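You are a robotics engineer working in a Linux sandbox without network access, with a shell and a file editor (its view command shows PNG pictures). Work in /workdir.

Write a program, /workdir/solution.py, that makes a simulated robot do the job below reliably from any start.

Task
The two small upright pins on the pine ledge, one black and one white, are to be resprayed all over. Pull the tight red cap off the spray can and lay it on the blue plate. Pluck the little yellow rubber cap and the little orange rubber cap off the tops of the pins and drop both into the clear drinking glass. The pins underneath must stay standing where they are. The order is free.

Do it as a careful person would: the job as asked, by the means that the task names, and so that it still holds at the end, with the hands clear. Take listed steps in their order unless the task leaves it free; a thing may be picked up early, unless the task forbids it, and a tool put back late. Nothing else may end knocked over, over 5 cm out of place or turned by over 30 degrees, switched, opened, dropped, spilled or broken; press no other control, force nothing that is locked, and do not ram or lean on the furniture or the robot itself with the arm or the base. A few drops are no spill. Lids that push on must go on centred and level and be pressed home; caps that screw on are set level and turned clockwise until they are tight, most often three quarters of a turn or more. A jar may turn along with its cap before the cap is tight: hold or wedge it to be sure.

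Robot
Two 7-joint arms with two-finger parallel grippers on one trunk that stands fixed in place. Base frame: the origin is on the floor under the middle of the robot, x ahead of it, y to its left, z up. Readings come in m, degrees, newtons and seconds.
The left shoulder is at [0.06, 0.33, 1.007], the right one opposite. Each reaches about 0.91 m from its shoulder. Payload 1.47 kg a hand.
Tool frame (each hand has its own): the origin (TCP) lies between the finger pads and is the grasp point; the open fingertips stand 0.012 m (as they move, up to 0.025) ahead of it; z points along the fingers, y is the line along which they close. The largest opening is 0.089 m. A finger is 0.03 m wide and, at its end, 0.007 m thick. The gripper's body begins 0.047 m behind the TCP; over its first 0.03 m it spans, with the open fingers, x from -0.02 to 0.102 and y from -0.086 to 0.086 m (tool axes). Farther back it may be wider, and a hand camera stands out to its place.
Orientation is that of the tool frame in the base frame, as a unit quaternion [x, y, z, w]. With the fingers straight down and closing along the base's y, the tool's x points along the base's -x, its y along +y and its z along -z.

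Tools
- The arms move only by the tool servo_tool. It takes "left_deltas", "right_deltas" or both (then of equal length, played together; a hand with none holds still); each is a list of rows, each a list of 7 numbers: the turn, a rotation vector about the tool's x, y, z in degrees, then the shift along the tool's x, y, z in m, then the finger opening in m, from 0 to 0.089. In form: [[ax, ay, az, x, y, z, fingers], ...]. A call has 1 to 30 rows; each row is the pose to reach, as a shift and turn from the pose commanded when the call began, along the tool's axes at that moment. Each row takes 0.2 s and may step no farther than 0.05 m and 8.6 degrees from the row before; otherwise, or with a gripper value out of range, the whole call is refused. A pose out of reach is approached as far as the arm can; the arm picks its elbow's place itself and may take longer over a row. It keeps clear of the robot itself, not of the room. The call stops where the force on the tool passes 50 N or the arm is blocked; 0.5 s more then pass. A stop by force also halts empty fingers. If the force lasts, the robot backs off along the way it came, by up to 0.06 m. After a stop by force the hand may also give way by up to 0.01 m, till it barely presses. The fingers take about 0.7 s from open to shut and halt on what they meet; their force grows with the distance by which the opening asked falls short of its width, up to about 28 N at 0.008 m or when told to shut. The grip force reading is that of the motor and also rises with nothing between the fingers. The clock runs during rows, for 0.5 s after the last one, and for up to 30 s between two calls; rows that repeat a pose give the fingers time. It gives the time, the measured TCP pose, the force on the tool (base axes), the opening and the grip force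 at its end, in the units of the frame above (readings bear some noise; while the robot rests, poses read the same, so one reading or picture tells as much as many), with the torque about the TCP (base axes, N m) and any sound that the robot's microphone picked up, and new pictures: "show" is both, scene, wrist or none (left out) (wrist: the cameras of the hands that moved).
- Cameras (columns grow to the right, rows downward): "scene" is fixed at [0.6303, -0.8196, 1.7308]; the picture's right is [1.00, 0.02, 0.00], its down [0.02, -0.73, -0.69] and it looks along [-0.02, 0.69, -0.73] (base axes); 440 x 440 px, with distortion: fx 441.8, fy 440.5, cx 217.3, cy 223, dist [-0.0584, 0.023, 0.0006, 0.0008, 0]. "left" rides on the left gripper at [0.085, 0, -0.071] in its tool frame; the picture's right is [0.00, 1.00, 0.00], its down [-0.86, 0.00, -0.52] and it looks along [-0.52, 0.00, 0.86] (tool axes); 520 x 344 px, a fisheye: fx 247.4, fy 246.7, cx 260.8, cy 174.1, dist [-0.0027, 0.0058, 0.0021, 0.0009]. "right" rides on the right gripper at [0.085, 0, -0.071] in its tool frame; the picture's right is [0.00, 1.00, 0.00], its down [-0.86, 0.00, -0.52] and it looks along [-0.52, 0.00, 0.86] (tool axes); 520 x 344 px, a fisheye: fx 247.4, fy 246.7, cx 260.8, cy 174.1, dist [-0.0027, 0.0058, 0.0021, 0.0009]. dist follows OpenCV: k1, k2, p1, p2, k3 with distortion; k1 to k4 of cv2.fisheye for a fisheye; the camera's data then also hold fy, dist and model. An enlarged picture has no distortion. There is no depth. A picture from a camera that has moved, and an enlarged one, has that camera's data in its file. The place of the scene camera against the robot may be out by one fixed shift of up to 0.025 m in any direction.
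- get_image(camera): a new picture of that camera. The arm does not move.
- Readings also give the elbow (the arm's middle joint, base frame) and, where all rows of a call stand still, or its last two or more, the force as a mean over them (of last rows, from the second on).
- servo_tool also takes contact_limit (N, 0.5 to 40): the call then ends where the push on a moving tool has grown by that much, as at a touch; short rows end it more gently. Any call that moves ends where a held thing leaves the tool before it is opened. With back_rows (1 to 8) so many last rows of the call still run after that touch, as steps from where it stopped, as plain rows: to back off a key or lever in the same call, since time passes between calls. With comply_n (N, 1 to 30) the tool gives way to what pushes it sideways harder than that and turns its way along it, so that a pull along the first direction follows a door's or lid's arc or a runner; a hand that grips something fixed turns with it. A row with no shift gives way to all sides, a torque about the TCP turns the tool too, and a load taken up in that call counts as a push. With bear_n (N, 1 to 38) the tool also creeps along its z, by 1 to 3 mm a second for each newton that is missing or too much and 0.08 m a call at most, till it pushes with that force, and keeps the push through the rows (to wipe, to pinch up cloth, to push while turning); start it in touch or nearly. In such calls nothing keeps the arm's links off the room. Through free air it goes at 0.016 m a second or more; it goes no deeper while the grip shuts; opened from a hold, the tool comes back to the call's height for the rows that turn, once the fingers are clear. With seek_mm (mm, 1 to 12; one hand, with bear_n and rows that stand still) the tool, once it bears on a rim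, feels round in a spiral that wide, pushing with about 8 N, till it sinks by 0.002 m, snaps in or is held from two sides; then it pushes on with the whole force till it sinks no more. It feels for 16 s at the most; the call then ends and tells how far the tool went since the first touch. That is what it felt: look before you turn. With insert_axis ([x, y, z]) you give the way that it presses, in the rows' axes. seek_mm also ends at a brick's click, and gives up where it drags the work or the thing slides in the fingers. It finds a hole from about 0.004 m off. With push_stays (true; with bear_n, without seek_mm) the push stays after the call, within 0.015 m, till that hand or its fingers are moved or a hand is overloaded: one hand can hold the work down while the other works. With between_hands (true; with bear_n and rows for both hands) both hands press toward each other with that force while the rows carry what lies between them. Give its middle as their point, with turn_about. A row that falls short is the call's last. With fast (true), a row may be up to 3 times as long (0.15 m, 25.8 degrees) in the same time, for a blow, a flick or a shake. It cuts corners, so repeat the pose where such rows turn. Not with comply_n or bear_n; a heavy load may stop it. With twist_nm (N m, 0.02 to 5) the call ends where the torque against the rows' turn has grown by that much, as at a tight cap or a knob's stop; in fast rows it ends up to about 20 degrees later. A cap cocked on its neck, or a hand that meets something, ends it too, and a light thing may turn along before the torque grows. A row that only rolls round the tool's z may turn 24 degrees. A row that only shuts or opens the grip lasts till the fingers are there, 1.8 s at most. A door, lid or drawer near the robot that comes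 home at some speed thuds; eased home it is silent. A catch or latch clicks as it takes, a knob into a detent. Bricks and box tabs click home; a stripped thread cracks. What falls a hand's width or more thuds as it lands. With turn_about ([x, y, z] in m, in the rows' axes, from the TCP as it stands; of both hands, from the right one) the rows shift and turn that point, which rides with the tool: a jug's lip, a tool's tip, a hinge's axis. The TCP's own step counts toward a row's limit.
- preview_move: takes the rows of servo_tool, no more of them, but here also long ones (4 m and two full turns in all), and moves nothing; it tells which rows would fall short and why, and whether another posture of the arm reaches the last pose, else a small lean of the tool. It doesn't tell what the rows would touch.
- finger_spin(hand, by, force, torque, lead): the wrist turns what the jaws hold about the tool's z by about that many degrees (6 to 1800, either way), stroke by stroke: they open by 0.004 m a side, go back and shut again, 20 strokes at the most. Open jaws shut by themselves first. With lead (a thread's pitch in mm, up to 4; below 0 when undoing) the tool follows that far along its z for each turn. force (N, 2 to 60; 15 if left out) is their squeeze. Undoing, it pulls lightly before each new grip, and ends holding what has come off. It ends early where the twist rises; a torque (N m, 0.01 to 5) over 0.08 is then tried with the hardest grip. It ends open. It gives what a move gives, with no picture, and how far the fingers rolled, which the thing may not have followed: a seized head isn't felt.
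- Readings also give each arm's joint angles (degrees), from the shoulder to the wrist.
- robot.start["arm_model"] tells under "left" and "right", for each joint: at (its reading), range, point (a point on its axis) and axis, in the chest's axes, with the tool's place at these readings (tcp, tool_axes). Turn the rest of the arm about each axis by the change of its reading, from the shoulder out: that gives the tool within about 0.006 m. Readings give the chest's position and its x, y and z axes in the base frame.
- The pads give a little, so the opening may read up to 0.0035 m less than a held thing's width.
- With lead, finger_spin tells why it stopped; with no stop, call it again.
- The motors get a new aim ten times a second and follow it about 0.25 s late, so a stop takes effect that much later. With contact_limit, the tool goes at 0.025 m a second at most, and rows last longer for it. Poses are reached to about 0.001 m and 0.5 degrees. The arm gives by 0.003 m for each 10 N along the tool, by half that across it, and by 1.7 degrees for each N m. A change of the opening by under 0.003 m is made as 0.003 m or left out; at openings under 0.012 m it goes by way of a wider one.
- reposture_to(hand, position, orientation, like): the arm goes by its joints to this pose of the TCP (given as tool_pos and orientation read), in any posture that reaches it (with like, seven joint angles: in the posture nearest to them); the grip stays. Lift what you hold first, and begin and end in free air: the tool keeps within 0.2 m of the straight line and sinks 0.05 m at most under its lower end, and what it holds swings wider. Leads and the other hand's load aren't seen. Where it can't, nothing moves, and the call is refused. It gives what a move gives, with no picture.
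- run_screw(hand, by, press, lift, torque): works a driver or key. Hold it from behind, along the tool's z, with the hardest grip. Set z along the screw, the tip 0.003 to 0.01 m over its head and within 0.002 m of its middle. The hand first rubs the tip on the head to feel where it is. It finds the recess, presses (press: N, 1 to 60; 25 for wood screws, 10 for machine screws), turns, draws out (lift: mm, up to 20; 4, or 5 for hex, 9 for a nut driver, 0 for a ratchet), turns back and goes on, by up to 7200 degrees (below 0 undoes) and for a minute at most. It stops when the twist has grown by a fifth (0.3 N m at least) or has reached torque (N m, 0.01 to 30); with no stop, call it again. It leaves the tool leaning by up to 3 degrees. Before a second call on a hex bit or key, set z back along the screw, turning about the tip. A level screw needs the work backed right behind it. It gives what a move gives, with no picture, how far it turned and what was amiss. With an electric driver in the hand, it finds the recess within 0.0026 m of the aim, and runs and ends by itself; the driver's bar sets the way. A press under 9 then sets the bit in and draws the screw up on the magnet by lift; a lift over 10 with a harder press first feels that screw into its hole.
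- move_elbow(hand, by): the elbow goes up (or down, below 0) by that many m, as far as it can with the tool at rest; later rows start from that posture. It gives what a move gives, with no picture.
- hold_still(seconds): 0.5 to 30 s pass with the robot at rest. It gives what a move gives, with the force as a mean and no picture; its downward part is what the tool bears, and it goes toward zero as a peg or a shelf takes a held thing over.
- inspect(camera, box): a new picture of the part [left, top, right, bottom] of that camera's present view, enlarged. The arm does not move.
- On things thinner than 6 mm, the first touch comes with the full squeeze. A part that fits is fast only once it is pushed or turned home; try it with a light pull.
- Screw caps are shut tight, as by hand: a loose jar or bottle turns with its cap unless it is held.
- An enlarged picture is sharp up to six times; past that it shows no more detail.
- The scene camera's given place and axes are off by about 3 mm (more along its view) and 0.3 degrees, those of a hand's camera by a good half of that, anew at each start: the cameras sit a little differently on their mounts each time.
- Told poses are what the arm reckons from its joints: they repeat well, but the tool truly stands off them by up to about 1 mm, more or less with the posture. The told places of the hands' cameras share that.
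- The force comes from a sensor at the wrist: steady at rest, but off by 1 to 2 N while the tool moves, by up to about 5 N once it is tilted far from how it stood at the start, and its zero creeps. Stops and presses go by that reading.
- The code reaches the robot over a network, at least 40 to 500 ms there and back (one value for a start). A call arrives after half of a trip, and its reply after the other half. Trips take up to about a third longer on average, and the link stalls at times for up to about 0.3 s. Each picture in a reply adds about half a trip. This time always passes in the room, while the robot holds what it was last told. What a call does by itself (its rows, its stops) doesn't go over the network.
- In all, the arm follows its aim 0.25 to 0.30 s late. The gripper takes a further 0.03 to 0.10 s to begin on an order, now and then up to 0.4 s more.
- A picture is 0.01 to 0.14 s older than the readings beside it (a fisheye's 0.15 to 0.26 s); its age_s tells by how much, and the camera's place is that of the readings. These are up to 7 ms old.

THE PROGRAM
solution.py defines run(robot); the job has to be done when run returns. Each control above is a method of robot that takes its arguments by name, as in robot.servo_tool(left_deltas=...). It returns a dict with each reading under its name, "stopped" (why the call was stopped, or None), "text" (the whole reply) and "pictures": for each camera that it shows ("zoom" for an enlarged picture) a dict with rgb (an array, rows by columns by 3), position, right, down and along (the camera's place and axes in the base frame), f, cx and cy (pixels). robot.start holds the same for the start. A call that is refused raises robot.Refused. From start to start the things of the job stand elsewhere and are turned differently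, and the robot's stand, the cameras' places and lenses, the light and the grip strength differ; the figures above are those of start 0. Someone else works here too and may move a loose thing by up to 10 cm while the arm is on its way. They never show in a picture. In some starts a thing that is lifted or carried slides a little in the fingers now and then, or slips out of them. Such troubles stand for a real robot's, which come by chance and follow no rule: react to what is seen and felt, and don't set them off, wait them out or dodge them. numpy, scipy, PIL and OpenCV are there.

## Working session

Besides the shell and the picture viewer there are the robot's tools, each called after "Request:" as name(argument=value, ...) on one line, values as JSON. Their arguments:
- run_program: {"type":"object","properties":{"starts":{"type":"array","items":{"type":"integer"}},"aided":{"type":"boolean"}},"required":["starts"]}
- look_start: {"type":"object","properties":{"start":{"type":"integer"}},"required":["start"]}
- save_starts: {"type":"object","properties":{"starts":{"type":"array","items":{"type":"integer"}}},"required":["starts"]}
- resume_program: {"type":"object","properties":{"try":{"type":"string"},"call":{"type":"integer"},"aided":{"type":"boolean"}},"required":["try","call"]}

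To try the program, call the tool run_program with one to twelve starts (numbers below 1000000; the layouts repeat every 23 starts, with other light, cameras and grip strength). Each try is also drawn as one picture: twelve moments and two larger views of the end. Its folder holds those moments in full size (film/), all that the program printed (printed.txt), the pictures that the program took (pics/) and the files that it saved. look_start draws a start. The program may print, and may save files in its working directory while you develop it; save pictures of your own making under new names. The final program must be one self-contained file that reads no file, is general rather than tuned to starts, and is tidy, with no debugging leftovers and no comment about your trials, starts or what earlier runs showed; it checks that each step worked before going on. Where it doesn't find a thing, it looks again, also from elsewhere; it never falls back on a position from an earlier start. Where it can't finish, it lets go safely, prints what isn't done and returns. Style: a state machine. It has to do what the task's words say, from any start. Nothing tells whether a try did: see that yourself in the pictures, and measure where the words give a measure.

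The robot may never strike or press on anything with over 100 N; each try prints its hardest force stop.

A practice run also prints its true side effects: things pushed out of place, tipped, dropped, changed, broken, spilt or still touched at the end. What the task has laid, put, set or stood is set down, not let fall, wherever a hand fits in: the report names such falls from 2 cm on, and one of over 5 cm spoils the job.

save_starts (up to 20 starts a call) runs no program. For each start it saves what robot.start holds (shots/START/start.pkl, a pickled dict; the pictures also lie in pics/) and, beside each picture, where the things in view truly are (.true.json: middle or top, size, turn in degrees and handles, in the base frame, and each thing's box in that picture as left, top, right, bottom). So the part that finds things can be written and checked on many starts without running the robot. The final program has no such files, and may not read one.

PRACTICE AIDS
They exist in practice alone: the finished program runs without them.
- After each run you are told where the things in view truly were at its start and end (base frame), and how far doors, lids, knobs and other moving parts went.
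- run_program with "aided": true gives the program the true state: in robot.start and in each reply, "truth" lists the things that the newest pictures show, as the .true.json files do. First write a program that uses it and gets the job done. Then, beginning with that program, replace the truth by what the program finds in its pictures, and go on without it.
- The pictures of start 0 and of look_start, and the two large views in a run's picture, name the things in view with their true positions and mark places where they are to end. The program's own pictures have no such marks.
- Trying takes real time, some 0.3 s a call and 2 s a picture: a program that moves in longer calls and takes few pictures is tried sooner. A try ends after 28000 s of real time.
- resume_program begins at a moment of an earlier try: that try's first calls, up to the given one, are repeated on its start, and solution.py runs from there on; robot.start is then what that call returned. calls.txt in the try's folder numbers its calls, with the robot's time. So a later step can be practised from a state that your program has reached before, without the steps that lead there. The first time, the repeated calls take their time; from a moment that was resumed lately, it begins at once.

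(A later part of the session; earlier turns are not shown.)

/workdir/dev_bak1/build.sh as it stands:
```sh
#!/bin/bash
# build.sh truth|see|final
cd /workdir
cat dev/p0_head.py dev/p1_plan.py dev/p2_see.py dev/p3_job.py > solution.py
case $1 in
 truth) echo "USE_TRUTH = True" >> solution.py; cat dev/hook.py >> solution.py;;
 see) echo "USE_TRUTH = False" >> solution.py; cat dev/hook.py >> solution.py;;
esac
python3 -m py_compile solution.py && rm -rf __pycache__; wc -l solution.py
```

```bash
cd /workdir; cat dev/hook.py; cat dev/lg.sh; cat dev/build.sh; cat dev/lib.py; W=230 dev/lg.sh 012_start107 | sed -n '60,140p'
```

```text
# ---- dev hook
import json as _json, time as _time
np.set_printoptions(precision=4, suppress=True, linewidth=170)
_LOG = []; _PICS = []; _STATE = ['']; _R = [None]
def _log(x): _LOG.append(x)
class _Robot:
    def __init__(s, r):
        s._r, s.start, s.Refused = r, r.start, r.Refused; s.n = 0; s.known = {}; s.by = {}; s.last = r.start; s.note(r.start.get('truth'))
    def note(s, truth):
        by = {}
        for th in truth or []: by.setdefault(th['name'], []).append(th)
        s.by.update(by)
        for name in ('spray can', 'tumbler', 'side plate', 'lid'):
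            if name in by:
                c = np.array(by[name][0]['centre'])
                if name in s.known and np.linalg.norm(c - s.known[name]) > 0.004: _log(f'   MOVED {name} {s.known[name]} -> {c}')
                s.known[name] = c
    def __getattr__(s, name):
        f = getattr(s._r, name)
        def call(**kw):
            r = f(**kw); s.n += 1
            if r.get('pictures') and 'truth' in r: s.note(r['truth'])
            if name == 'servo_tool':
                s.last = r
                h = 'left' if 'left_deltas' in kw else 'right'
                o = 'right' if h == 'left' else 'left'
                _log(f"  #{s.n} t={r['clock']:.1f} {h} n={len(kw[h + '_deltas'])} p={np.array(r[h + '_tool_pos'])} F={r[h + '_contact_force']} gap={r[h + '_finger_gap']} gf={r[h + '_grasp_force']} q={[round(x) for x in r[h + '_joint angles']]} oF={r.get(o + '_contact_force')} op={r.get(o + '_tool_pos')} stop={r['stopped']}")
                extra = [l for l in r['text'].split('\n') if any(w in l for w in ('short', 'sound', 'thud', 'click', 'reach', 'clear of'))]
                if extra: _log('     TEXT ' + ' | '.join(extra)[:400])
            if name in ('reposture_to', 'move_elbow'): _log(f"  #{s.n} t={r['clock']:.1f} {name} {kw['hand']} q={[round(x) for x in r[kw['hand'] + '_joint angles']]} elbow={r[kw['hand'] + '_elbow']} stop={r['stopped']}")
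            if name == 'preview_move' and 'short' in r['text']: _log('     PREVIEW ' + r['text'])
            if r.get('pictures'):
                k = list(r['pictures'])[0]
                _PICS.append(dict(n=s.n, kind=k, position=list(map(float, r['pictures'][k]['position'])), truth=r.get('truth'), state=_STATE[0], gap={h: s.last[h + '_finger_gap'] for h in ('left', 'right')}))
            return r
        return call
_NAMES = {'can': 'spray can', 'plate': 'side plate', 'glass': 'tumbler', 'lid': 'lid', 'yellow cap': 'masking cap', 'orange cap': 'masking cap'}
_SCORES = []
_search = search
def search(view, shape, middles, step, count=1):
    f = _search(view, shape, middles, step, count)
    if shape not in LYING_LIDS: _SCORES.append(round(float(f[0].score), 2))
    return f
def _err(room, thing):
    try: p = room.place_of(thing)
    except Exception: return 'in glass' if thing.split()[0] in room.in_glass else None
    if p is None: return None
    T = [np.array(t['centre']) for t in _R[0].by.get(_NAMES[thing], [])]
    if not T: return p
    t = min(T, key=lambda t: np.linalg.norm(t[:2] - p)); e = (p - t[:2]) * 1000
    z = f' z={room.caps[thing.split()[0]][2]:.3f}/{t[2]:.3f}' if thing.endswith('cap') else ''
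    return f"{p} err={e.round(1)}{z}{' BIGERR' if np.linalg.norm(e) > 9 else ''}"
_finds, _glance = Look.finds, Look.glance_at
def _f(self, thing):
    _SCORES.clear(); ok = _finds(self, thing)
    _log(f"   see#{_R[0].n} {self.sight.hand} {thing}: {_err(self.room, thing) if ok else 'NOT FOUND'} s={_SCORES}"); return ok
def _g(self, thing):
    _SCORES.clear(); old = self.room.place_of(thing); _glance(self, thing)
    if self.room.place_of(thing) is not old: _log(f"   glance#{_R[0].n} {thing}: {_err(self.room, thing)} s={_SCORES}")
Look.finds, Look.glance_at = _f, _g
def _wrap(name):
    f = getattr(Job, name)
    def g(self):
        _STATE[0] = name; _log(f'== {name} task={self.task} t={_R[0].last["clock"]:.0f} #{_R[0].n}')
        return f(self)
    setattr(Job, name, g)
for _n in 'wake measure_ledge survey choose pluck_cap drop_cap carry_can hold_can pull_lid lay_lid pick_up_lid recover finish'.split(): _wrap(_n)
_close = Job.close_in
def _close_in(self, hand, thing, *a):
    _close(self, hand, thing, *a); _log(f'   at {thing}: {hand.name} {hand.pose}')
Job.close_in = _close_in
_print = print
def print(*a):
    _print(*a); _log('!! ' + ' '.join(map(str, a)))
def run(robot):
    _R[0] = _Robot(robot); job = Job(_R[0])
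    try: job.run()
    finally:
        r = job.room; _log(f'ledge {r.front} {r.back} {r.end} tubs {r.tubs}')
        open('log.txt', 'w').write('\n'.join(_LOG) + '\n'); _json.dump(_PICS, open('piclog.json', 'w'))
#!/bin/bash
# lg.sh run [grep pattern context]
sed 's/ gf=[^ ]*//; s/ op=\[[^]]*\]//; s/ oF=\[[^]]*\]//; s/ stop=None//' /workdir/runs/$1/log.txt | cut -c1-${W:-260}
#!/bin/bash
# build.sh see|final [extra hook]
cd /workdir
cat dev/p0_head.py dev/p1_plan.py dev/p2_see.py dev/p3_job.py > solution.py
[ $1 = see ] && cat dev/hook.py $2 >> solution.py
python3 -m py_compile solution.py && rm -rf __pycache__; wc -l solution.py
import json,glob,os,sys,time
exec(''.join(open(f'/workdir/dev/{p}.py').read() for p in('p0_head','p1_plan','p2_see')))
np.set_printoptions(precision=4,suppress=True,linewidth=190)
def loadpic(f):
    c=json.load(open(f+'.json')); c['rgb']=cv2.imread(f+'.png')[...,::-1]; return c
def run_pics(run):
    """[(log entry, path)] of a run"""
    L=json.load(open(run+'/piclog.json')); F=sorted(f[:-4] for f in glob.glob(run+'/pics/*.png') if not os.path.basename(f).startswith('000_'))
    assert len(L)==len(F),(run,len(L),len(F))
    return list(zip(L,F))
def save(ims,out,cols):
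    h=max(i.shape[0] for i in ims); w=max(i.shape[1] for i in ims); rows=(len(ims)+cols-1)//cols
    W=np.zeros((rows*h,cols*w,3),np.uint8)
    for k,i in enumerate(ims): W[k//cols*h:k//cols*h+i.shape[0],k%cols*w:k%cols*w+i.shape[1]]=i
    cv2.imwrite(out,W[...,::-1])
def all_pics(pred=lambda e:True, runs='0*'):
    out=[]
    for run in sorted(glob.glob(f'/workdir/runs/{runs}_start*')):
        if os.path.exists(run+'/piclog.json'):
            out+=[(e,f) for e,f in run_pics(run) if pred(e)]
    return out
def label(im,text):
    im=np.ascontiguousarray(im); cv2.putText(im,text,(4,14),cv2.FONT_HERSHEY_SIMPLEX,0.45,(0,0,0),3); cv2.putText(im,text,(4,14),cv2.FONT_HERSHEY_SIMPLEX,0.45,(255,255,255),1); return im
def short(f): return f.split('/')[-3].replace('_start','s')+'/'+os.path.basename(f)[:5]
  #48 t=86.9 right n=15 p=[ 0.8174 -0.2016  1.0453] F=[-0.4, 0.3, -0.7] gap=0.0216 q=[-41, 88, 107, 88, -125, 61, 42]
   glance#49 can: [0.9033 0.0124] err=[ 2.3 -0.6] s=[0.75]
   see#49 right glass: [ 0.874 -0.193] err=[2. 0.] s=[0.54]
  #50 t=89.4 right n=6 p=[ 0.8653 -0.1948  1.0112] F=[-0.4, 0.3, -0.6] gap=0.0216 q=[-32, 90, 105, 74, -126, 56, 38]
  #51 t=90.8 right n=2 p=[ 0.8652 -0.1948  1.0113] F=[-0.4, 0.6, -0.5] gap=0.0436 q=[-32, 90, 105, 74, -126, 56, 38]
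     TEXT heard: thud
== survey task=orange cap t=91 #51
  #52 t=92.7 right n=6 p=[ 0.8154 -0.2035  1.0437] F=[-0.3, 0.3, -0.4] gap=0.0436 q=[-41, 88, 107, 89, -125, 62, 42]
  #54 t=97.4 right n=18 p=[ 0.4588 -0.2178  1.2313] F=[-0.5, 0.6, -0.2] gap=0.0436 q=[-70, 77, 150, 132, -88, 97, 59]
  #55 t=98.5 right n=2 p=[ 0.458  -0.2199  1.2305] F=[-0.5, 0.3, -0.1] gap=0.0436 q=[-70, 78, 150, 132, -88, 97, 60]
   see#56 right can: [0.9051 0.0167] err=[4.1 3.7] s=[0.95]
   see#56 right plate: [ 0.7531 -0.3799] err=[2.1 2.1] s=[0.94]
   see#57 right glass: [ 0.8753 -0.192 ] err=[3.3 1. ] s=[0.3, 0.99]
   see#58 right orange cap: in glass s=[0.89, 0.92]
== choose task=survey t=98 #58
== carry_can task=lid t=98 #58
  #60 t=107.0 left n=19 p=[0.8159 0.0328 1.0519] F=[-0.6, 0.4, -0.5] gap=0.0888 q=[-20, 84, 101, 78, -137, 60, 57]
   glance#61 glass: [ 0.8723 -0.199 ] err=[ 0.3 -6. ] s=[0.48]
   see#61 left can: [0.9011 0.0102] err=[ 0.1 -2.8] s=[0.79]
  #62 t=110.5 left n=6 p=[0.8604 0.0178 1.0286] F=[-0.8, 0.2, -1.0] gap=0.0888 q=[-10, 87, 100, 60, -138, 53, 52]
   see#63 left can: [0.9011 0.0109] err=[ 0.1 -2.1] s=[0.67]
  #64 t=113.4 left n=4 p=[0.8914 0.0135 1.0117] F=[-0.6, 0.0, -0.6] gap=0.0888 q=[1, 88, 101, 40, -136, 46, 44]
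   at can: left [  0.8914   0.0135   1.0117 -10.3853  25.868 ]
  #65 t=115.0 left n=2 p=[0.8914 0.0135 1.012 ] F=[-0.6, 1.2, -0.3] gap=0.0656 q=[1, 88, 100, 40, -136, 46, 44]
  #66 t=117.0 left n=6 p=[0.8909 0.0133 1.0259] F=[-0.9, -0.1, -4.5] gap=0.0656 q=[2, 86, 101, 39, -135, 46, 43]
  #68 t=120.2 left n=20 p=[ 0.795  -0.0153  1.0292] F=[-0.6, 0.5, 0.0] gap=0.0656 q=[-16, 84, 98, 79, -142, 63, 63] stop=stopped in row 8 (left hand): the held thing left the tool; the commanded pose is now the measured one
!! lid: the left hand did not arrive (stopped in row 8 (left hand): the held thing left the tool; the commanded pose is now the measured one)
== recover task=lid t=120 #68
  #69 t=121.5 left n=29 p=[ 0.7953 -0.0149  1.0292] F=[-0.3, 0.9, -0.2] gap=0.0656 q=[-16, 84, 98, 79, -142, 63, 63] stop=stopped in row 3 (left hand): the force on the tool changed by as much as was asked; the commanded pose now 
  #70 t=123.2 left n=2 p=[ 0.7953 -0.0149  1.0291] F=[-0.8, -0.1, -0.8] gap=0.0888 q=[-16, 84, 98, 79, -141, 63, 64]
== survey task=lid t=123 #70
  #71 t=125.8 left n=9 p=[ 0.7152 -0.0004  1.0692] F=[-0.5, 0.2, -0.7] gap=0.0888 q=[-27, 79, 102, 100, -137, 73, 70]
  #73 t=130.2 left n=17 p=[0.4592 0.241  1.23  ] F=[-0.6, 0.0, -0.5] gap=0.0888 q=[-71, 89, 151, 133, -84, 91, 42]
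   MOVED spray can [0.901 0.013 0.974] -> [ 0.867 -0.014  0.974]
   see#74 right can: [ 0.8716 -0.0107] err=[4.6 3.3] s=[0.94]
   see#74 right plate: [ 0.7531 -0.3799] err=[2.1 2.1] s=[0.94]
   see#75 right glass: [ 0.8753 -0.192 ] err=[3.3 1. ] s=[0.27, 0.99]
== choose task=survey t=130 #75
== carry_can task=lid t=130 #75
  #77 t=137.4 left n=19 p=[ 0.7805 -0.0067  1.0509] F=[-0.9, -0.2, -1.0] gap=0.0888 q=[-15, 79, 98, 81, -139, 72, 70]
   MOVED lid [0.901 0.013 1.058] -> [ 0.867 -0.014  1.058]
   glance#78 glass: [ 0.8737 -0.1977] err=[ 1.7 -4.7] s=[0.59]
   see#78 left can: [ 0.8676 -0.0164] err=[ 0.6 -2.4] s=[0.77]
  #79 t=140.9 left n=6 p=[ 0.8257 -0.0132  1.0274] F=[-0.7, 0.1, -0.9] gap=0.0888 q=[-8, 83, 96, 66, -142, 65, 66]
   glance#80 glass: [ 0.8727 -0.1983] err=[ 0.7 -5.3] s=[0.59]
   see#80 left can: [ 0.8676 -0.0169] err=[ 0.6 -2.9] s=[0.68]
  #81 t=143.7 left n=4 p=[ 0.8578 -0.017   1.0127] F=[-0.6, 0.1, -1.2] gap=0.0888 q=[0, 84, 95, 51, -141, 58, 61]
   at can: left [ 0.8578 -0.017   1.0127 -3.1452 25.9876]
  #82 t=145.4 left n=2 p=[ 0.858  -0.0165  1.0132] F=[-0.4, 1.7, -0.2] gap=0.066 q=[0, 84, 95, 51, -141, 58, 61]
  #83 t=147.5 left n=6 p=[ 0.8578 -0.0167  1.0264] F=[-0.8, 0.3, -5.2] gap=0.066 q=[0, 83, 95, 50, -140, 58, 60]
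  #85 t=151.7 left n=16 p=[ 0.6489 -0.0495  1.027 ] F=[-0.7, 0.1, -0.7] gap=0.0636 q=[-20, 77, 99, 106, -138, 88, 84]
  #86 t=153.1 left n=13 p=[ 0.6478 -0.0495  1.0263] F=[-1.5, 0.6, -0.1] gap=0.0636 q=[-20, 76, 98, 107, -139, 87, 84] stop=stopped in row 3 (left hand): the force on the tool changed by as much as was asked; the commanded pose now
  #87 t=154.7 left n=2 p=[ 0.6477 -0.0494  1.0262] F=[-1.3, 0.2, -0.6] gap=0.0888 q=[-20, 76, 98, 107, -139, 87, 84]
== survey task=lid t=155 #87
  #88 t=157.2 left n=9 p=[ 0.5675 -0.0441  1.0675] F=[-0.6, 0.2, -0.9] gap=0.0888 q=[-23, 72, 106, 118, -131, 97, 88]
     TEXT heard: thud
  #90 t=161.3 left n=15 p=[0.458  0.2397 1.2296] F=[-0.7, 0.3, -0.9] gap=0.0888 q=[-62, 93, 154, 133, -89, 100, 44]
   MOVED spray can [ 0.867 -0.014  0.974] -> [ 0.634 -0.004  0.918]
   MOVED lid [ 0.867 -0.014  1.058] -> [ 0.55  -0.005  0.917]
   see#91 right can: NOT FOUND s=[0.07, 0.43]
   see#91 right plate: [ 0.753  -0.3799] err=[2.  2.1] s=[0.94]
   see#92 right glass: [ 0.8753 -0.1917] err=[3.3 1.3] s=[0.29, 0.99]
   see#93 left can: NOT FOUND s=[0.12, 0.36]
  #95 t=165.6 right n=10 p=[ 0.5579 -0.0195  1.2305] F=[-0.7, 0.1, -0.3] gap=0.0436 q=[-34, 52, 121, 96, -89, 89, 61]
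   see#96 right can: [0.6347 0.0099] err=[ 0.7 13.9] BIGERR s=[0.1, 0.63]
  #98 t=169.1 right n=10 p=[ 0.4582 -0.2214  1.2294] F=[-0.4, 0.7, -0.2] gap=0.0436 q=[-71, 78, 150, 132, -87, 96, 59]
== choose task=survey t=169 #98
== hold_can task=lid t=169 #98
  #100 t=173.3 left n=13 p=[0.5996 0.1    1.0377] F=[-0.1, 0.2, -0.5] gap=0.0888 q=[-63, 104, 102, 122, -75, 36, -20]
   see#101 left can: NOT FOUND s=[0.11, 0.49]
!! lid: the can is not to be seen
== recover task=lid t=173 #101
  #102 t=174.9 left n=2 p=[0.5997 0.1002 1.0375] F=[-0.2, 0.5, -0.4] gap=0.0888 q=[-63, 102, 101, 122, -74, 35, -21]
== survey task=lid t=175 #102
  #104 t=178.6 left n=13 p=[0.4588 0.2409 1.2309] F=[-0.5, 0.4, -0.5] gap=0.0888 q=[-99, 71, 146, 134, -66, 63, 36]
   see#105 right can: NOT FOUND s=[0.08, 0.42]
   see#105 right plate: [ 0.7531 -0.3796] err=[2.1 2.4] s=[0.94]
   see#106 right glass: [ 0.8757 -0.1913] err=[3.7 1.7] s=[0.29, 0.99]
   see#107 left can: NOT FOUND s=[0.12, 0.35]
  #109 t=182.8 right n=10 p=[ 0.5581 -0.0201  1.2307] F=[-0.4, 0.0, -0.2] gap=0.0436 q=[-35, 52, 120, 95, -88, 89, 60]
   see#110 right can: [0.6367 0.0091] err=[ 2.7 13.1] BIGERR s=[0.1, 0.62]
```

```bash
cd /workdir; for r in 108 109; do echo "#### $r"; W=200 dev/lg.sh 012_start$r | grep -v "^   see.*plate" | grep -B7 -A3 '!!' | cut -c1-200; done
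```

```text
#### 108
   at yellow cap: right [ 0.7087 -0.1178  0.9287 18.0161 39.9986]
  #28 t=52.6 right n=2 p=[ 0.7085 -0.1178  0.9288] F=[0.9, 0.1, 1.1] gap=0.0221 q=[-48, 89, 96, 110, -125, 61, 54]
  #29 t=55.0 right n=8 p=[ 0.7082 -0.1178  0.9595] F=[1.1, 0.3, 0.7] gap=0.0221 q=[-47, 87, 99, 110, -122, 63, 52]
== drop_cap task=yellow cap t=55 #29
  #31 t=58.7 right n=10 p=[ 0.7642 -0.1589  1.0457] F=[0.9, 0.4, 1.0] gap=0.0221 q=[-45, 84, 104, 100, -122, 61, 48]
   glance#32 can: [0.7195 0.015 ] err=[ 1.5 -6. ] s=[0.42, 0.76]
   see#32 right glass: NOT FOUND s=[0.33]
!! yellow cap: the glass is not to be seen
== recover task=yellow cap t=59 #32
== survey task=yellow cap t=59 #32
   see#33 left can: [0.7189 0.0233] err=[0.9 2.3] s=[0.96]
--
   at orange cap: right [ 0.7099 -0.1975  0.9289 11.7093 39.8998]
  #58 t=91.5 right n=2 p=[ 0.7098 -0.1975  0.929 ] F=[0.7, 0.2, 0.4] gap=0.0223 q=[-57, 91, 97, 115, -126, 63, 53]
  #59 t=94.0 right n=8 p=[ 0.7095 -0.1977  0.9592] F=[0.8, 0.3, 0.6] gap=0.0223 q=[-57, 89, 100, 114, -123, 65, 52]
== drop_cap task=orange cap t=94 #59
  #61 t=97.6 right n=10 p=[ 0.7636 -0.1615  1.0449] F=[1.4, 0.2, 0.8] gap=0.0223 q=[-45, 86, 106, 100, -123, 63, 48]
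   glance#62 can: [0.7199 0.0145] err=[ 1.9 -6.5] s=[0.38, 0.76]
   see#62 right glass: NOT FOUND s=[0.33]
!! orange cap: the glass is not to be seen
== recover task=orange cap t=98 #62
== survey task=orange cap t=98 #62
   see#63 left can: [0.7193 0.0231] err=[1.3 2.1] s=[0.96]
--
  #125 t=198.4 right n=5 p=[ 0.7052 -0.0134  1.1326] F=[1.2, 0.1, 0.4] gap=0.066 q=[-27, 69, 107, 85, -99, 70, 39]
  #126 t=200.3 right n=5 p=[ 0.7052 -0.0134  1.1423] F=[1.3, 0.0, 0.4] gap=0.066 q=[-26, 69, 108, 84, -100, 71, 38]
  #127 t=202.1 right n=5 p=[ 0.705  -0.0129  1.1525] F=[1.2, 0.2, 0.5] gap=0.066 q=[-26, 68, 109, 82, -99, 72, 38]
  #128 t=204.0 right n=5 p=[ 0.7053 -0.0132  1.1628] F=[1.4, 0.3, 0.7] gap=0.066 q=[-25, 68, 109, 81, -98, 72, 37]
  #129 t=205.9 right n=5 p=[ 0.7052 -0.0135  1.1722] F=[1.3, -0.1, 0.6] gap=0.066 q=[-24, 67, 109, 79, -97, 73, 36]
  #130 t=212.3 right n=28 p=[ 0.7035 -0.0128  1.068 ] F=[1.8, 0.5, 2.9] gap=0.066 q=[-30, 74, 103, 92, -104, 65, 43]
  #131 t=213.8 right n=2 p=[ 0.7033 -0.013   1.0667] F=[1.2, 0.4, 0.5] gap=0.0888 q=[-30, 74, 103, 93, -104, 65, 43]
!! lid: the red cap does not come off
== recover task=lid t=214 #131
  #132 t=216.4 right n=9 p=[ 0.6437 -0.0477  1.1276] F=[1.2, 0.1, 0.4] gap=0.0888 q=[-40, 70, 113, 103, -97, 71, 44]
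  #133 t=217.9 left n=20 p=[ 0.6953 -0.0089  0.9396] F=[0.3, -0.7, 0.4] gap=0.0653 q=[-26, 71, 75, 111, -168, 71, 109] stop=stopped in row 3 (left hand): the force on the tool changed by as much as wa
--
  #187 t=323.3 left n=13 p=[0.5067 0.2416 1.2307] F=[0.1, -0.4, 0.3] gap=0.0888 q=[-91, 70, 139, 128, -72, 63, 36]
   MOVED spray can [ 0.708 -0.009  0.974] -> [0.716 0.022 0.974]
   see#188 right can: [0.7141 0.0171] err=[-1.9 -4.9] s=[0.86]
   see#189 right glass: [ 0.821  -0.1457] err=[-6.  -2.7] s=[0.54, 1.0]
   see#189 right lid: [ 0.8049 -0.3742] err=[-4.1  2.8] s=[0.92, 0.0]
== choose task=survey t=323 #189
== finish task=survey t=323 #189
!! Done.
ledge 0.6460000000000002 0.9980000000000006 -0.5319999999999997 tubs (np.float64(0.6780000000000003), np.float64(0.8140000000000004), np.float64(0.08000000000000024))
#### 109
  #83 t=149.2 right n=5 p=[0.582  0.1791 1.1323] F=[0.3, 0.2, -0.8] gap=0.0655 q=[5, 81, 120, 49, -62, 80, -45]
  #84 t=151.0 right n=5 p=[0.5815 0.1794 1.1418] F=[0.1, 0.1, -0.6] gap=0.0655 q=[6, 80, 120, 46, -61, 80, -45]
  #85 t=152.9 right n=5 p=[0.5814 0.1792 1.1518] F=[0.0, 0.0, -0.5] gap=0.0655 q=[7, 78, 120, 43, -61, 82, -46]
  #86 t=154.7 right n=5 p=[0.5818 0.1793 1.1621] F=[0.2, 0.1, -0.3] gap=0.0655 q=[9, 76, 120, 39, -60, 83, -47]
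  #87 t=156.5 right n=5 p=[0.5819 0.1793 1.1718] F=[0.1, 0.0, -0.6] gap=0.0655 q=[12, 73, 119, 34, -60, 84, -48]
  #88 t=162.9 right n=28 p=[0.583  0.1784 1.0677] F=[0.4, 0.3, 1.1] gap=0.0655 q=[-1, 90, 118, 61, -65, 74, -44]
  #89 t=164.5 right n=2 p=[0.5828 0.1783 1.0665] F=[0.0, 0.1, -0.3] gap=0.0885 q=[-1, 90, 118, 61, -65, 74, -44]
!! lid: the red cap does not come off
== recover task=lid t=164 #89
  #90 t=167.1 right n=9 p=[0.5989 0.1108 1.1172] F=[0.0, 0.3, -0.3] gap=0.0885 q=[-7, 86, 122, 60, -61, 82, -45]
  #91 t=168.4 left n=29 p=[0.57   0.1884 1.0115] F=[0.2, 0.3, 0.0] gap=0.0653 q=[-85, 104, 91, 145, -160, 37, 61] stop=stopped in row 3 (left hand): the force on the tool changed by as much as was ask
--
  #129 t=244.9 left n=11 p=[0.3662 0.2411 1.2304] F=[-0.1, -0.2, -0.1] gap=0.0887 q=[-113, 77, 160, 143, -50, 64, 34]
   MOVED lid [ 0.614 -0.157  0.953] -> [ 0.613 -0.157  0.917]
   see#130 right can: [0.583  0.1852] err=[0.  3.2] s=[0.83]
   see#131 right glass: [ 0.7887 -0.1443] err=[0.7 1.7] s=[0.16, 0.96]
   see#131 right lid: [ 0.614  -0.1547] err=[1.  2.3] s=[0.98, 0.0]
== choose task=survey t=245 #131
== finish task=survey t=245 #131
!! Done.
ledge 0.5060000000000001 0.8460000000000004 -0.37199999999999955 tubs (np.float64(0.5220000000000001), np.float64(0.6660000000000003), np.float64(0.30000000000000043))
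```

```bash
cd /workdir; sed -n 208,243p dev/p1_plan.py; grep -h "gf=" runs/012_start107/log.txt | sed -n '30,50p' | sed 's/ q=.*//'
```

```text
def plan_cap_grasp(hand, middle, solids, on_pin):
    """A grasp of a rubber cap, on its pin or lying loose."""
    grasps = [pose_at(middle, CAP_HELD_AT, bearing(hand, middle) + turn, pitch)
              for turn in range(-50, 51, 10) for pitch in range(25, 71, 5)]
    if on_pin:
        grasps = [grasp - 0.003 * UP for grasp in grasps]
    else:
        lowest = [0.016 * np.sin(np.radians(g[4])) + 0.0155 * np.cos(np.radians(g[4])) for g in grasps]
        grasps = [g + max(LEDGE + 0.0055 + drop - middle[2], 0) * UP for g, drop in zip(grasps, lowest)]
    room = np.minimum(rate(hand, [approach(g) for g in grasps], hand_solids(CAP_OPEN), solids),
                      rate(hand, [rise(g, 0.03) for g in grasps], hand_solids(0.024), solids))
    return best(grasps, merit(hand, grasps, room, 42, plenty=0.012), "reach a rubber cap")


def plan_drop(hand, glass, held_at, solids):
    """Where to let go of a rubber cap, as low and as near the glass's middle as can be."""
    heading = bearing(hand, glass)
    outward = np.array([np.cos(np.radians(heading)), np.sin(np.radians(heading))])
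    drops, losses = [], []
    for short, height, turn, pitch in itertools.product(
            (0, 0.006, 0.012), (0.033, 0.042), range(-45, 46, 9), range(15, 66, 6)):
        drops.append(pose_at([*(glass - short * outward), GLASS_TOP + height], held_at, heading + turn, pitch))
        losses.append(0.35 * short + 0.6 * height)
    room = rate(hand, [approach(drop, DROP_STAND_OFF) for drop in drops], hand_solids(CAP_OPEN), solids)
    return best(drops, merit(hand, drops, room, 35, plenty=0.014) - losses, "reach over the glass")


def can_grasp(place, height, heading, pitch):
    ahead = np.array([np.cos(np.radians(heading)), np.sin(np.radians(heading))])
    return np.array([*(place - CAN_SHORT * ahead), height, heading, pitch])


def can_grasps(hand, place, turns, solids, top):
    """Grasps of the can's body and the room that each has; the can reaches up to top."""
    grasps = np.array([can_grasp(place, LEDGE + height, bearing(hand, place) + turn, pitch)
                       for height in (0.055, 0.08, 0.10, 0.115, 0.127)
  #60 t=107.0 left n=19 p=[0.8159 0.0328 1.0519] F=[-0.6, 0.4, -0.5] gap=0.0888 gf=0.0
  #62 t=110.5 left n=6 p=[0.8604 0.0178 1.0286] F=[-0.8, 0.2, -1.0] gap=0.0888 gf=0.1
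  #64 t=113.4 left n=4 p=[0.8914 0.0135 1.0117] F=[-0.6, 0.0, -0.6] gap=0.0888 gf=0.0
  #65 t=115.0 left n=2 p=[0.8914 0.0135 1.012 ] F=[-0.6, 1.2, -0.3] gap=0.0656 gf=27.7
  #66 t=117.0 left n=6 p=[0.8909 0.0133 1.0259] F=[-0.9, -0.1, -4.5] gap=0.0656 gf=27.9
  #68 t=120.2 left n=20 p=[ 0.795  -0.0153  1.0292] F=[-0.6, 0.5, 0.0] gap=0.0656 gf=27.9
  #69 t=121.5 left n=29 p=[ 0.7953 -0.0149  1.0292] F=[-0.3, 0.9, -0.2] gap=0.0656 gf=28.4
  #70 t=123.2 left n=2 p=[ 0.7953 -0.0149  1.0291] F=[-0.8, -0.1, -0.8] gap=0.0888 gf=0.0
  #71 t=125.8 left n=9 p=[ 0.7152 -0.0004  1.0692] F=[-0.5, 0.2, -0.7] gap=0.0888 gf=0.0
  #73 t=130.2 left n=17 p=[0.4592 0.241  1.23  ] F=[-0.6, 0.0, -0.5] gap=0.0888 gf=0.1
  #77 t=137.4 left n=19 p=[ 0.7805 -0.0067  1.0509] F=[-0.9, -0.2, -1.0] gap=0.0888 gf=0.1
  #79 t=140.9 left n=6 p=[ 0.8257 -0.0132  1.0274] F=[-0.7, 0.1, -0.9] gap=0.0888 gf=0.1
  #81 t=143.7 left n=4 p=[ 0.8578 -0.017   1.0127] F=[-0.6, 0.1, -1.2] gap=0.0888 gf=0.1
  #82 t=145.4 left n=2 p=[ 0.858  -0.0165  1.0132] F=[-0.4, 1.7, -0.2] gap=0.066 gf=27.8
  #83 t=147.5 left n=6 p=[ 0.8578 -0.0167  1.0264] F=[-0.8, 0.3, -5.2] gap=0.066 gf=27.9
  #85 t=151.7 left n=16 p=[ 0.6489 -0.0495  1.027 ] F=[-0.7, 0.1, -0.7] gap=0.0636 gf=27.7
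  #86 t=153.1 left n=13 p=[ 0.6478 -0.0495  1.0263] F=[-1.5, 0.6, -0.1] gap=0.0636 gf=27.2
  #87 t=154.7 left n=2 p=[ 0.6477 -0.0494  1.0262] F=[-1.3, 0.2, -0.6] gap=0.0888 gf=0.1
  #88 t=157.2 left n=9 p=[ 0.5675 -0.0441  1.0675] F=[-0.6, 0.2, -0.9] gap=0.0888 gf=0.0
  #90 t=161.3 left n=15 p=[0.458  0.2397 1.2296] F=[-0.7, 0.3, -0.9] gap=0.0888 gf=0.1
  #95 t=165.6 right n=10 p=[ 0.5579 -0.0195  1.2305] F=[-0.7, 0.1, -0.3] gap=0.0436 gf=0.0
```

```bash
cd /workdir; for r in 108 109; do echo "#### $r"; grep -A14 "at lid" runs/012_start$r/log.txt | sed 's/ q=\[[^]]*\]//; s/ stop=None//' | cut -c1-220; done; grep -h -A6 "at lid" runs/01[01]_start*/log.txt | sed 's/ q=\[[^]]*\]//; s/ stop=None//' | cut -c1-200 | grep -v "==" | head -50
```

```text
#### 108
   at lid: right [ 0.7052 -0.0139  1.0662 26.0638 42.4157]
  #122 t=190.4 right n=2 p=[ 0.7041 -0.0131  1.0668] F=[-0.6, 2.0, 2.3] gap=0.066 gf=28.3 oF=[0.8, -1.4, 0.8] op=[0.6956, -0.0088, 0.9403]
  #123 t=194.7 right n=17 p=[ 0.7051 -0.0135  1.1129] F=[1.1, 0.0, 0.5] gap=0.066 gf=28.0 oF=[-0.1, -0.5, -0.7] op=[0.6952, -0.0087, 0.9396]
  #124 t=196.6 right n=5 p=[ 0.705  -0.0136  1.1222] F=[1.5, 0.1, 0.5] gap=0.066 gf=28.1 oF=[0.0, -0.6, -1.1] op=[0.6953, -0.0088, 0.9396]
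  #125 t=198.4 right n=5 p=[ 0.7052 -0.0134  1.1326] F=[1.2, 0.1, 0.4] gap=0.066 gf=27.9 oF=[0.0, -0.6, -1.1] op=[0.6953, -0.0088, 0.9396]
  #126 t=200.3 right n=5 p=[ 0.7052 -0.0134  1.1423] F=[1.3, 0.0, 0.4] gap=0.066 gf=27.8 oF=[0.0, -0.9, -1.4] op=[0.6953, -0.0088, 0.9396]
  #127 t=202.1 right n=5 p=[ 0.705  -0.0129  1.1525] F=[1.2, 0.2, 0.5] gap=0.066 gf=27.7 oF=[-0.1, -0.8, -1.2] op=[0.6953, -0.0088, 0.9396]
  #128 t=204.0 right n=5 p=[ 0.7053 -0.0132  1.1628] F=[1.4, 0.3, 0.7] gap=0.066 gf=27.4 oF=[-0.2, -0.9, -1.5] op=[0.6953, -0.0088, 0.9396]
  #129 t=205.9 right n=5 p=[ 0.7052 -0.0135  1.1722] F=[1.3, -0.1, 0.6] gap=0.066 gf=27.6 oF=[0.2, -0.9, -1.2] op=[0.6953, -0.0088, 0.9396]
  #130 t=212.3 right n=28 p=[ 0.7035 -0.0128  1.068 ] F=[1.8, 0.5, 2.9] gap=0.066 gf=27.7 oF=[0.3, -0.9, -1.2] op=[0.6953, -0.0088, 0.9396]
  #131 t=213.8 right n=2 p=[ 0.7033 -0.013   1.0667] F=[1.2, 0.4, 0.5] gap=0.0888 gf=0.0 oF=[-0.1, -0.9, -1.3] op=[0.6953, -0.0088, 0.9396]
!! lid: the red cap does not come off
== recover task=lid t=214 #131
  #132 t=216.4 right n=9 p=[ 0.6437 -0.0477  1.1276] F=[1.2, 0.1, 0.4] gap=0.0888 gf=0.1 oF=[0.2, -1.0, -1.4] op=[0.6953, -0.0089, 0.9396]
  #133 t=217.9 left n=20 p=[ 0.6953 -0.0089  0.9396] F=[0.3, -0.7, 0.4] gap=0.0653 gf=27.7 oF=[1.3, 0.2, 0.5] op=[0.6437, -0.0476, 1.1274] stop=stopped in row 3 (left hand): the force on the tool changed by as much as wa
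--
   at lid: right [ 0.7049 -0.0126  1.0658 26.5092 42.2656]
  #155 t=257.2 right n=2 p=[ 0.7043 -0.0118  1.0663] F=[0.4, 2.2, 1.9] gap=0.066 gf=27.6 oF=[0.3, -1.6, 0.9] op=[0.6967, -0.0073, 0.9398]
  #156 t=261.4 right n=17 p=[ 0.7049 -0.0121  1.1121] F=[1.6, 0.4, 0.2] gap=0.066 gf=28.4 oF=[0.3, -0.9, 1.3] op=[0.6966, -0.0072, 0.9397]
== lay_lid task=lid t=261 #156
  #158 t=269.3 right n=29 p=[ 0.8044 -0.2979  0.9927] F=[1.0, 0.8, 0.8] gap=0.066 gf=28.0 oF=[-0.8, -0.8, 0.5] op=[0.6966, -0.0072, 0.9397]
  #159 t=271.6 right n=7 p=[ 0.8043 -0.3769  0.9583] F=[0.7, 0.5, 1.0] gap=0.066 gf=27.9 oF=[-0.6, -0.8, 0.5] op=[0.6966, -0.0071, 0.9397]
   MOVED lid [ 0.708 -0.008  1.059] -> [ 0.809 -0.377  0.951]
   see#160 right plate: [ 0.8091 -0.3733] err=[-3.9  2.7] s=[0.32]
  #161 t=275.9 right n=18 p=[ 0.8043 -0.3771  0.9242] F=[1.1, 0.8, 1.7] gap=0.066 gf=27.3 oF=[-0.1, -0.9, 0.7] op=[0.6966, -0.0072, 0.9397] stop=stopped in row 14 (right hand): the force on the tool changed by as much as
  #162 t=277.3 right n=2 p=[ 0.8043 -0.3771  0.9242] F=[0.9, 0.5, 1.0] gap=0.0888 gf=0.0 oF=[-0.6, -0.9, 0.6] op=[0.6966, -0.0071, 0.9397]
== recover task=lid t=277 #162
  #163 t=280.0 right n=9 p=[ 0.738  -0.3721  0.9862] F=[0.9, 0.4, 1.0] gap=0.0888 gf=0.1 oF=[-0.8, -0.9, 0.5] op=[0.6967, -0.0072, 0.9397]
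  #164 t=281.3 left n=20 p=[ 0.6966 -0.0071  0.9396] F=[-0.4, -1.0, 0.5] gap=0.0653 gf=28.0 oF=[0.9, 0.5, 1.2] op=[0.738, -0.3722, 0.9862] stop=stopped in row 3 (left hand): the force on the tool changed by as much as wa
  #165 t=283.4 left n=2 p=[ 0.6966 -0.0071  0.9397] F=[0.0, -1.3, 0.5] gap=0.0888 gf=0.0 oF=[0.9, 0.4, 1.0] op=[0.738, -0.3722, 0.9862]
== survey task=lid t=283 #165
#### 109
   at lid: right [  0.582    0.1794   1.0661 104.689   34.028 ]
  #80 t=141.3 right n=2 p=[0.5828 0.1787 1.0665] F=[3.2, -0.3, 0.0] gap=0.0655 gf=27.7 oF=[-2.7, -0.8, 2.4] op=[0.5694, 0.1886, 1.0125]
  #81 t=145.5 right n=17 p=[0.5819 0.179  1.1126] F=[0.3, 0.2, -0.8] gap=0.0655 gf=28.2 oF=[-0.7, 1.1, -0.4] op=[0.5701, 0.1885, 1.0116]
  #82 t=147.4 right n=5 p=[0.5819 0.1794 1.1226] F=[0.2, -0.1, -0.5] gap=0.0655 gf=28.3 oF=[-0.5, 1.2, -0.5] op=[0.5701, 0.1885, 1.0115]
  #83 t=149.2 right n=5 p=[0.582  0.1791 1.1323] F=[0.3, 0.2, -0.8] gap=0.0655 gf=27.7 oF=[-0.4, 0.9, -0.6] op=[0.5701, 0.1885, 1.0115]
  #84 t=151.0 right n=5 p=[0.5815 0.1794 1.1418] F=[0.1, 0.1, -0.6] gap=0.0655 gf=27.7 oF=[-0.6, 1.1, -0.4] op=[0.5701, 0.1885, 1.0115]
  #85 t=152.9 right n=5 p=[0.5814 0.1792 1.1518] F=[0.0, 0.0, -0.5] gap=0.0655 gf=28.1 oF=[-0.5, 0.9, -0.5] op=[0.5702, 0.1885, 1.0115]
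  #86 t=154.7 right n=5 p=[0.5818 0.1793 1.1621] F=[0.2, 0.1, -0.3] gap=0.0655 gf=27.5 oF=[-0.6, 0.9, -0.5] op=[0.5702, 0.1885, 1.0115]
  #87 t=156.5 right n=5 p=[0.5819 0.1793 1.1718] F=[0.1, 0.0, -0.6] gap=0.0655 gf=28.1 oF=[-0.4, 1.0, -0.6] op=[0.5702, 0.1885, 1.0115]
  #88 t=162.9 right n=28 p=[0.583  0.1784 1.0677] F=[0.4, 0.3, 1.1] gap=0.0655 gf=28.0 oF=[-0.8, 0.9, -0.8] op=[0.5701, 0.1883, 1.0115]
  #89 t=164.5 right n=2 p=[0.5828 0.1783 1.0665] F=[0.0, 0.1, -0.3] gap=0.0885 gf=0.1 oF=[-0.7, 1.0, -0.6] op=[0.5702, 0.1884, 1.0116]
!! lid: the red cap does not come off
== recover task=lid t=164 #89
  #90 t=167.1 right n=9 p=[0.5989 0.1108 1.1172] F=[0.0, 0.3, -0.3] gap=0.0885 gf=0.0 oF=[-0.6, 0.8, -0.5] op=[0.5702, 0.1884, 1.0116]
  #91 t=168.4 left n=29 p=[0.57   0.1884 1.0115] F=[0.2, 0.3, 0.0] gap=0.0653 gf=27.9 oF=[0.2, 0.3, -0.2] op=[0.5989, 0.1109, 1.117] stop=stopped in row 3 (left hand): the force on the tool changed by as much as was aske
--
   at lid: right [  0.5834   0.1808   1.0659 104.5281  33.9216]
  #114 t=209.9 right n=2 p=[0.5836 0.1806 1.0661] F=[1.2, 0.4, 0.1] gap=0.0655 gf=28.1 oF=[-1.2, -1.3, -0.3] op=[0.5742, 0.188, 1.0121]
  #115 t=214.2 right n=17 p=[0.5833 0.1809 1.1122] F=[0.0, 0.2, -0.6] gap=0.0655 gf=27.5 oF=[-0.5, -1.0, -0.3] op=[0.5744, 0.1881, 1.0121]
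== lay_lid task=lid t=214 #115
  #117 t=222.0 right n=29 p=[ 0.6312 -0.0713  0.9685] F=[1.1, 0.2, -0.4] gap=0.0655 gf=27.8 oF=[-0.8, -0.6, -0.2] op=[0.5744, 0.1883, 1.0121]
  #118 t=224.2 right n=7 p=[ 0.6115 -0.1578  0.9598] F=[1.3, 0.0, -0.1] gap=0.0655 gf=28.2 oF=[-0.6, -0.6, -0.1] op=[0.5743, 0.1883, 1.0121]
   MOVED lid [0.584 0.183 1.059] -> [ 0.614 -0.157  0.953]
   glance#119 glass: [ 0.7887 -0.1447] err=[0.7 1.3] s=[0.5]
   see#119 right plate: [ 0.6134 -0.1572] err=[0.4 0.8] s=[0.56]
  #120 t=228.3 right n=18 p=[ 0.6112 -0.158   0.924 ] F=[1.3, -0.6, 0.4] gap=0.0655 gf=27.9 oF=[-0.8, -0.5, -0.1] op=[0.5743, 0.1883, 1.012] stop=stopped in row 15 (right hand): the force on the tool changed by as much a
  #121 t=229.8 right n=2 p=[ 0.6112 -0.158   0.924 ] F=[1.1, -0.5, -0.3] gap=0.0887 gf=0.1 oF=[-0.6, -0.6, -0.1] op=[0.5743, 0.1883, 1.012]
== recover task=lid t=230 #121
  #122 t=232.4 right n=9 p=[ 0.5396 -0.1801  0.9763] F=[1.3, 0.1, -0.4] gap=0.0887 gf=0.2 oF=[-0.9, -0.6, -0.2] op=[0.5742, 0.1882, 1.012]
  #123 t=233.7 left n=29 p=[0.5741 0.188  1.0119] F=[0.0, -0.6, 0.2] gap=0.0653 gf=28.0 oF=[1.2, 0.0, -0.3] op=[0.5398, -0.1801, 0.9762] stop=stopped in row 3 (left hand): the force on the tool changed by as much as was 
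  #124 t=235.1 left n=2 p=[0.5741 0.188  1.012 ] F=[-0.3, -0.3, 0.1] gap=0.0887 gf=0.0 oF=[1.3, 0.0, -0.4] op=[0.5398, -0.18, 0.9762]
   at lid: right [ 0.6268  0.1017  1.0667 37.4693 41.5197]
  #77 t=141.7 right n=2 p=[0.6265 0.1016 1.067 ] F=[-0.6, 0.1, 0.0] gap=0.0651 gf=27.6 oF=[-0.1, 2.8, -1.6] op=[0.618, 0.103, 0.9396]
  #78 t=145.9 right n=17 p=[0.6271 0.1022 1.1128] F=[-0.2, 0.1, -0.6] gap=0.0651 gf=28.0 oF=[-0.6, 2.3, -1.8] op=[0.6178, 0.103, 0.9393]
  #80 t=152.6 right n=24 p=[ 0.7401 -0.1107  0.9515] F=[-0.1, 0.1, -0.5] gap=0.0651 gf=27.7 oF=[-0.2, 2.5, -2.0] op=[0.618, 0.103, 0.9393]
   MOVED lid [0.628 0.103 1.058] -> [ 0.741 -0.11   0.928]
  #82 t=155.1 right n=15 p=[ 0.7402 -0.1107  0.9405] F=[-0.3, 0.2, 0.7] gap=0.0651 gf=28.1 oF=[1.3, 2.3, -3.8] op=[0.6181, 0.103, 0.9393] stop=stopped in row 7 (right hand): the force on the tool chan
--
   at lid: right [ 0.7086  0.0298  1.0668 29.1448 41.9683]
  #85 t=128.3 right n=2 p=[0.7084 0.03   1.067 ] F=[0.3, -0.1, 0.3] gap=0.0648 gf=27.8 oF=[-1.4, 0.2, -0.4] op=[0.7006, 0.0312, 0.9405]
  #86 t=132.3 right n=17 p=[0.7085 0.0291 1.1122] F=[0.6, -0.4, -0.3] gap=0.0648 gf=27.7 oF=[-1.9, 0.7, -1.3] op=[0.7005, 0.0312, 0.94]
  #88 t=140.0 right n=29 p=[ 0.8142 -0.2639  1.0104] F=[1.0, -0.8, 0.0] gap=0.0648 gf=28.3 oF=[-1.2, 0.5, -2.6] op=[0.7006, 0.0312, 0.94]
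  #89 t=143.2 right n=13 p=[ 0.8165 -0.4088  0.9514] F=[0.5, -0.5, 0.0] gap=0.0648 gf=27.9 oF=[-0.9, 0.1, -2.4] op=[0.7006, 0.0312, 0.94]
   MOVED lid [0.71  0.03  1.058] -> [ 0.814 -0.409  0.942]
--
   at lid: right [ 0.7007 -0.0116  1.0656 16.5828 42.062 ]
  #96 t=163.5 right n=2 p=[ 0.7007 -0.012   1.066 ] F=[0.6, -0.9, 1.2] gap=0.0648 gf=27.4 oF=[0.1, -0.4, 1.0] op=[0.6931, -0.0098, 0.9404]
  #97 t=164.6 right n=17 p=[ 0.7007 -0.0119  1.0661] F=[0.6, -0.9, 1.3] gap=0.0648 gf=28.0 oF=[0.1, -0.1, 1.0] op=[0.6931, -0.0098, 0.9404]
     TEXT right hand out of reach, approached as far as the arm can: row 1 (row 1: the arm is stretched; short by 0.004 m and 0.0 degrees)
  #98 t=165.8 right n=2 p=[ 0.7006 -0.0121  1.0663] F=[-0.1, -1.9, 0.8] gap=0.0648 gf=27.4 oF=[2.7, -0.4, 3.2] op=[0.6931, -0.01, 0.9404]
  #99 t=167.5 right n=2 p=[ 0.7013 -0.0115  1.0662] F=[0.8, -0.1, 0.7] gap=0.0888 gf=0.1 oF=[1.1, -0.1, 1.0] op=[0.693, -0.01, 0.9404]
!! lid: the red cap does not come off
--
   at lid: right [ 0.7011 -0.0124  1.0649 16.334  41.9957]
  #126 t=214.6 right n=2 p=[ 0.7009 -0.0123  1.0651] F=[0.4, 2.3, 0.5] gap=0.0648 gf=27.5 oF=[0.8, -2.7, 0.6] op=[0.6931, -0.01, 0.9399]
  #127 t=216.3 right n=17 p=[ 0.7006 -0.0125  1.0696] F=[-0.6, 2.1, -9.6] gap=0.0648 gf=28.1 oF=[1.5, -3.3, 7.0] op=[0.6931, -0.01, 0.9444]
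     TEXT right hand out of reach, approached as far as the arm can: row 4 (row 4: the arm is stretched; short by 0.004 m and 0.0 degrees)
  #128 t=217.8 right n=5 p=[ 0.7    -0.0134  1.073 ] F=[1.5, 2.8, -12.1] gap=0.0648 gf=27.7 oF=[-0.4, -4.3, 10.0] op=[0.693, -0.0105, 0.9477]
     TEXT right hand out of reach, approached as far as the arm can: row 3 (row 3: the arm is stretched; short by 0.004 m and 0.0 degrees)
  #129 t=220.0 right n=5 p=[ 0.6979 -0.0147  1.0809] F=[1.2, 0.1, 0.9] gap=0.0648 gf=27.9 oF=[0.3, -0.9, -3.4] op=[0.6929, -0.0097, 0.9391]
--
   at lid: right [ 0.7012 -0.0113  1.0656 16.5648 41.9215]
  #157 t=270.2 right n=2 p=[ 0.7015 -0.0118  1.0658] F=[1.6, 0.3, 1.3] gap=0.0648 gf=28.3 oF=[0.1, -1.2, 0.6] op=[0.6938, -0.0097, 0.94]
  #158 t=271.3 right n=17 p=[ 0.7015 -0.0118  1.0658] F=[1.6, 0.4, 0.9] gap=0.0648 gf=27.9 oF=[-0.9, -1.3, 0.5] op=[0.6938, -0.0097, 0.94]
     TEXT right hand out of reach, approached as far as the arm can: row 1 (row 1: the arm is stretched; short by 0.004 m and 0.0 degrees)
  #159 t=272.6 right n=2 p=[ 0.7015 -0.0118  1.0658] F=[1.6, 0.5, 1.0] gap=0.0648 gf=28.2 oF=[-0.9, -0.9, 0.5] op=[0.6938, -0.0096, 0.94]
  #160 t=274.0 right n=2 p=[ 0.7015 -0.0118  1.0658] F=[1.4, 0.3, 0.8] gap=0.0888 gf=0.1 oF=[1.2, -1.2, 0.8] op=[0.6938, -0.0097, 0.94]
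!! lid: the red cap does not come off
--
   at lid: right [ 0.7015 -0.0116  1.0663 16.4216 42.0336]
  #185 t=318.6 right n=2 p=[ 0.7014 -0.0116  1.0665] F=[1.7, 0.4, 0.7] gap=0.0648 gf=27.8 oF=[-0.6, -1.2, 0.4] op=[0.6935, -0.0096, 0.9399]
  #186 t=319.7 right n=17 p=[ 0.7014 -0.0116  1.0665] F=[1.5, 0.5, 0.9] gap=0.0648 gf=27.7 oF=[1.0, -1.0, 1.1] op=[0.6934, -0.0097, 0.9399]
     TEXT right hand out of reach, approached as far as the arm can: row 1 (row 1: the arm is stretched; short by 0.003 m and 0.0 degrees)
  #187 t=320.9 right n=2 p=[ 0.7013 -0.0115  1.0665] F=[1.6, 0.4, 1.1] gap=0.0648 gf=28.3 oF=[1.0, -1.0, 0.5] op=[0.6934, -0.0097, 0.9399]
  #188 t=322.6 right n=2 p=[ 0.7011 -0.0117  1.0655] F=[1.5, 0.4, 0.5] gap=0.0888 gf=0.1 oF=[-0.4, -1.4, 0.4] op=[0.6935, -0.0097, 0.9399]
!! lid: the red cap does not come off
--
   at lid: right [ 0.7015 -0.0123  1.0649 16.523  41.8697]
  #214 t=368.6 right n=2 p=[ 0.7015 -0.0121  1.0651] F=[1.6, 0.5, 1.1] gap=0.0648 gf=27.9 oF=[0.0, -1.3, 0.5] op=[0.6941, -0.0098, 0.9398]
  #215 t=372.0 right n=17 p=[ 0.7001 -0.0129  1.0729] F=[2.1, 0.3, 0.3] gap=0.0648 gf=27.7 oF=[-1.0, -1.3, 0.6] op=[0.6941, -0.0098, 0.9398]
     TEXT right hand out of reach, approached as far as the arm can: row 4 (row 4: the arm is stretched; short by 0.004 m and 0.0 degrees)
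```

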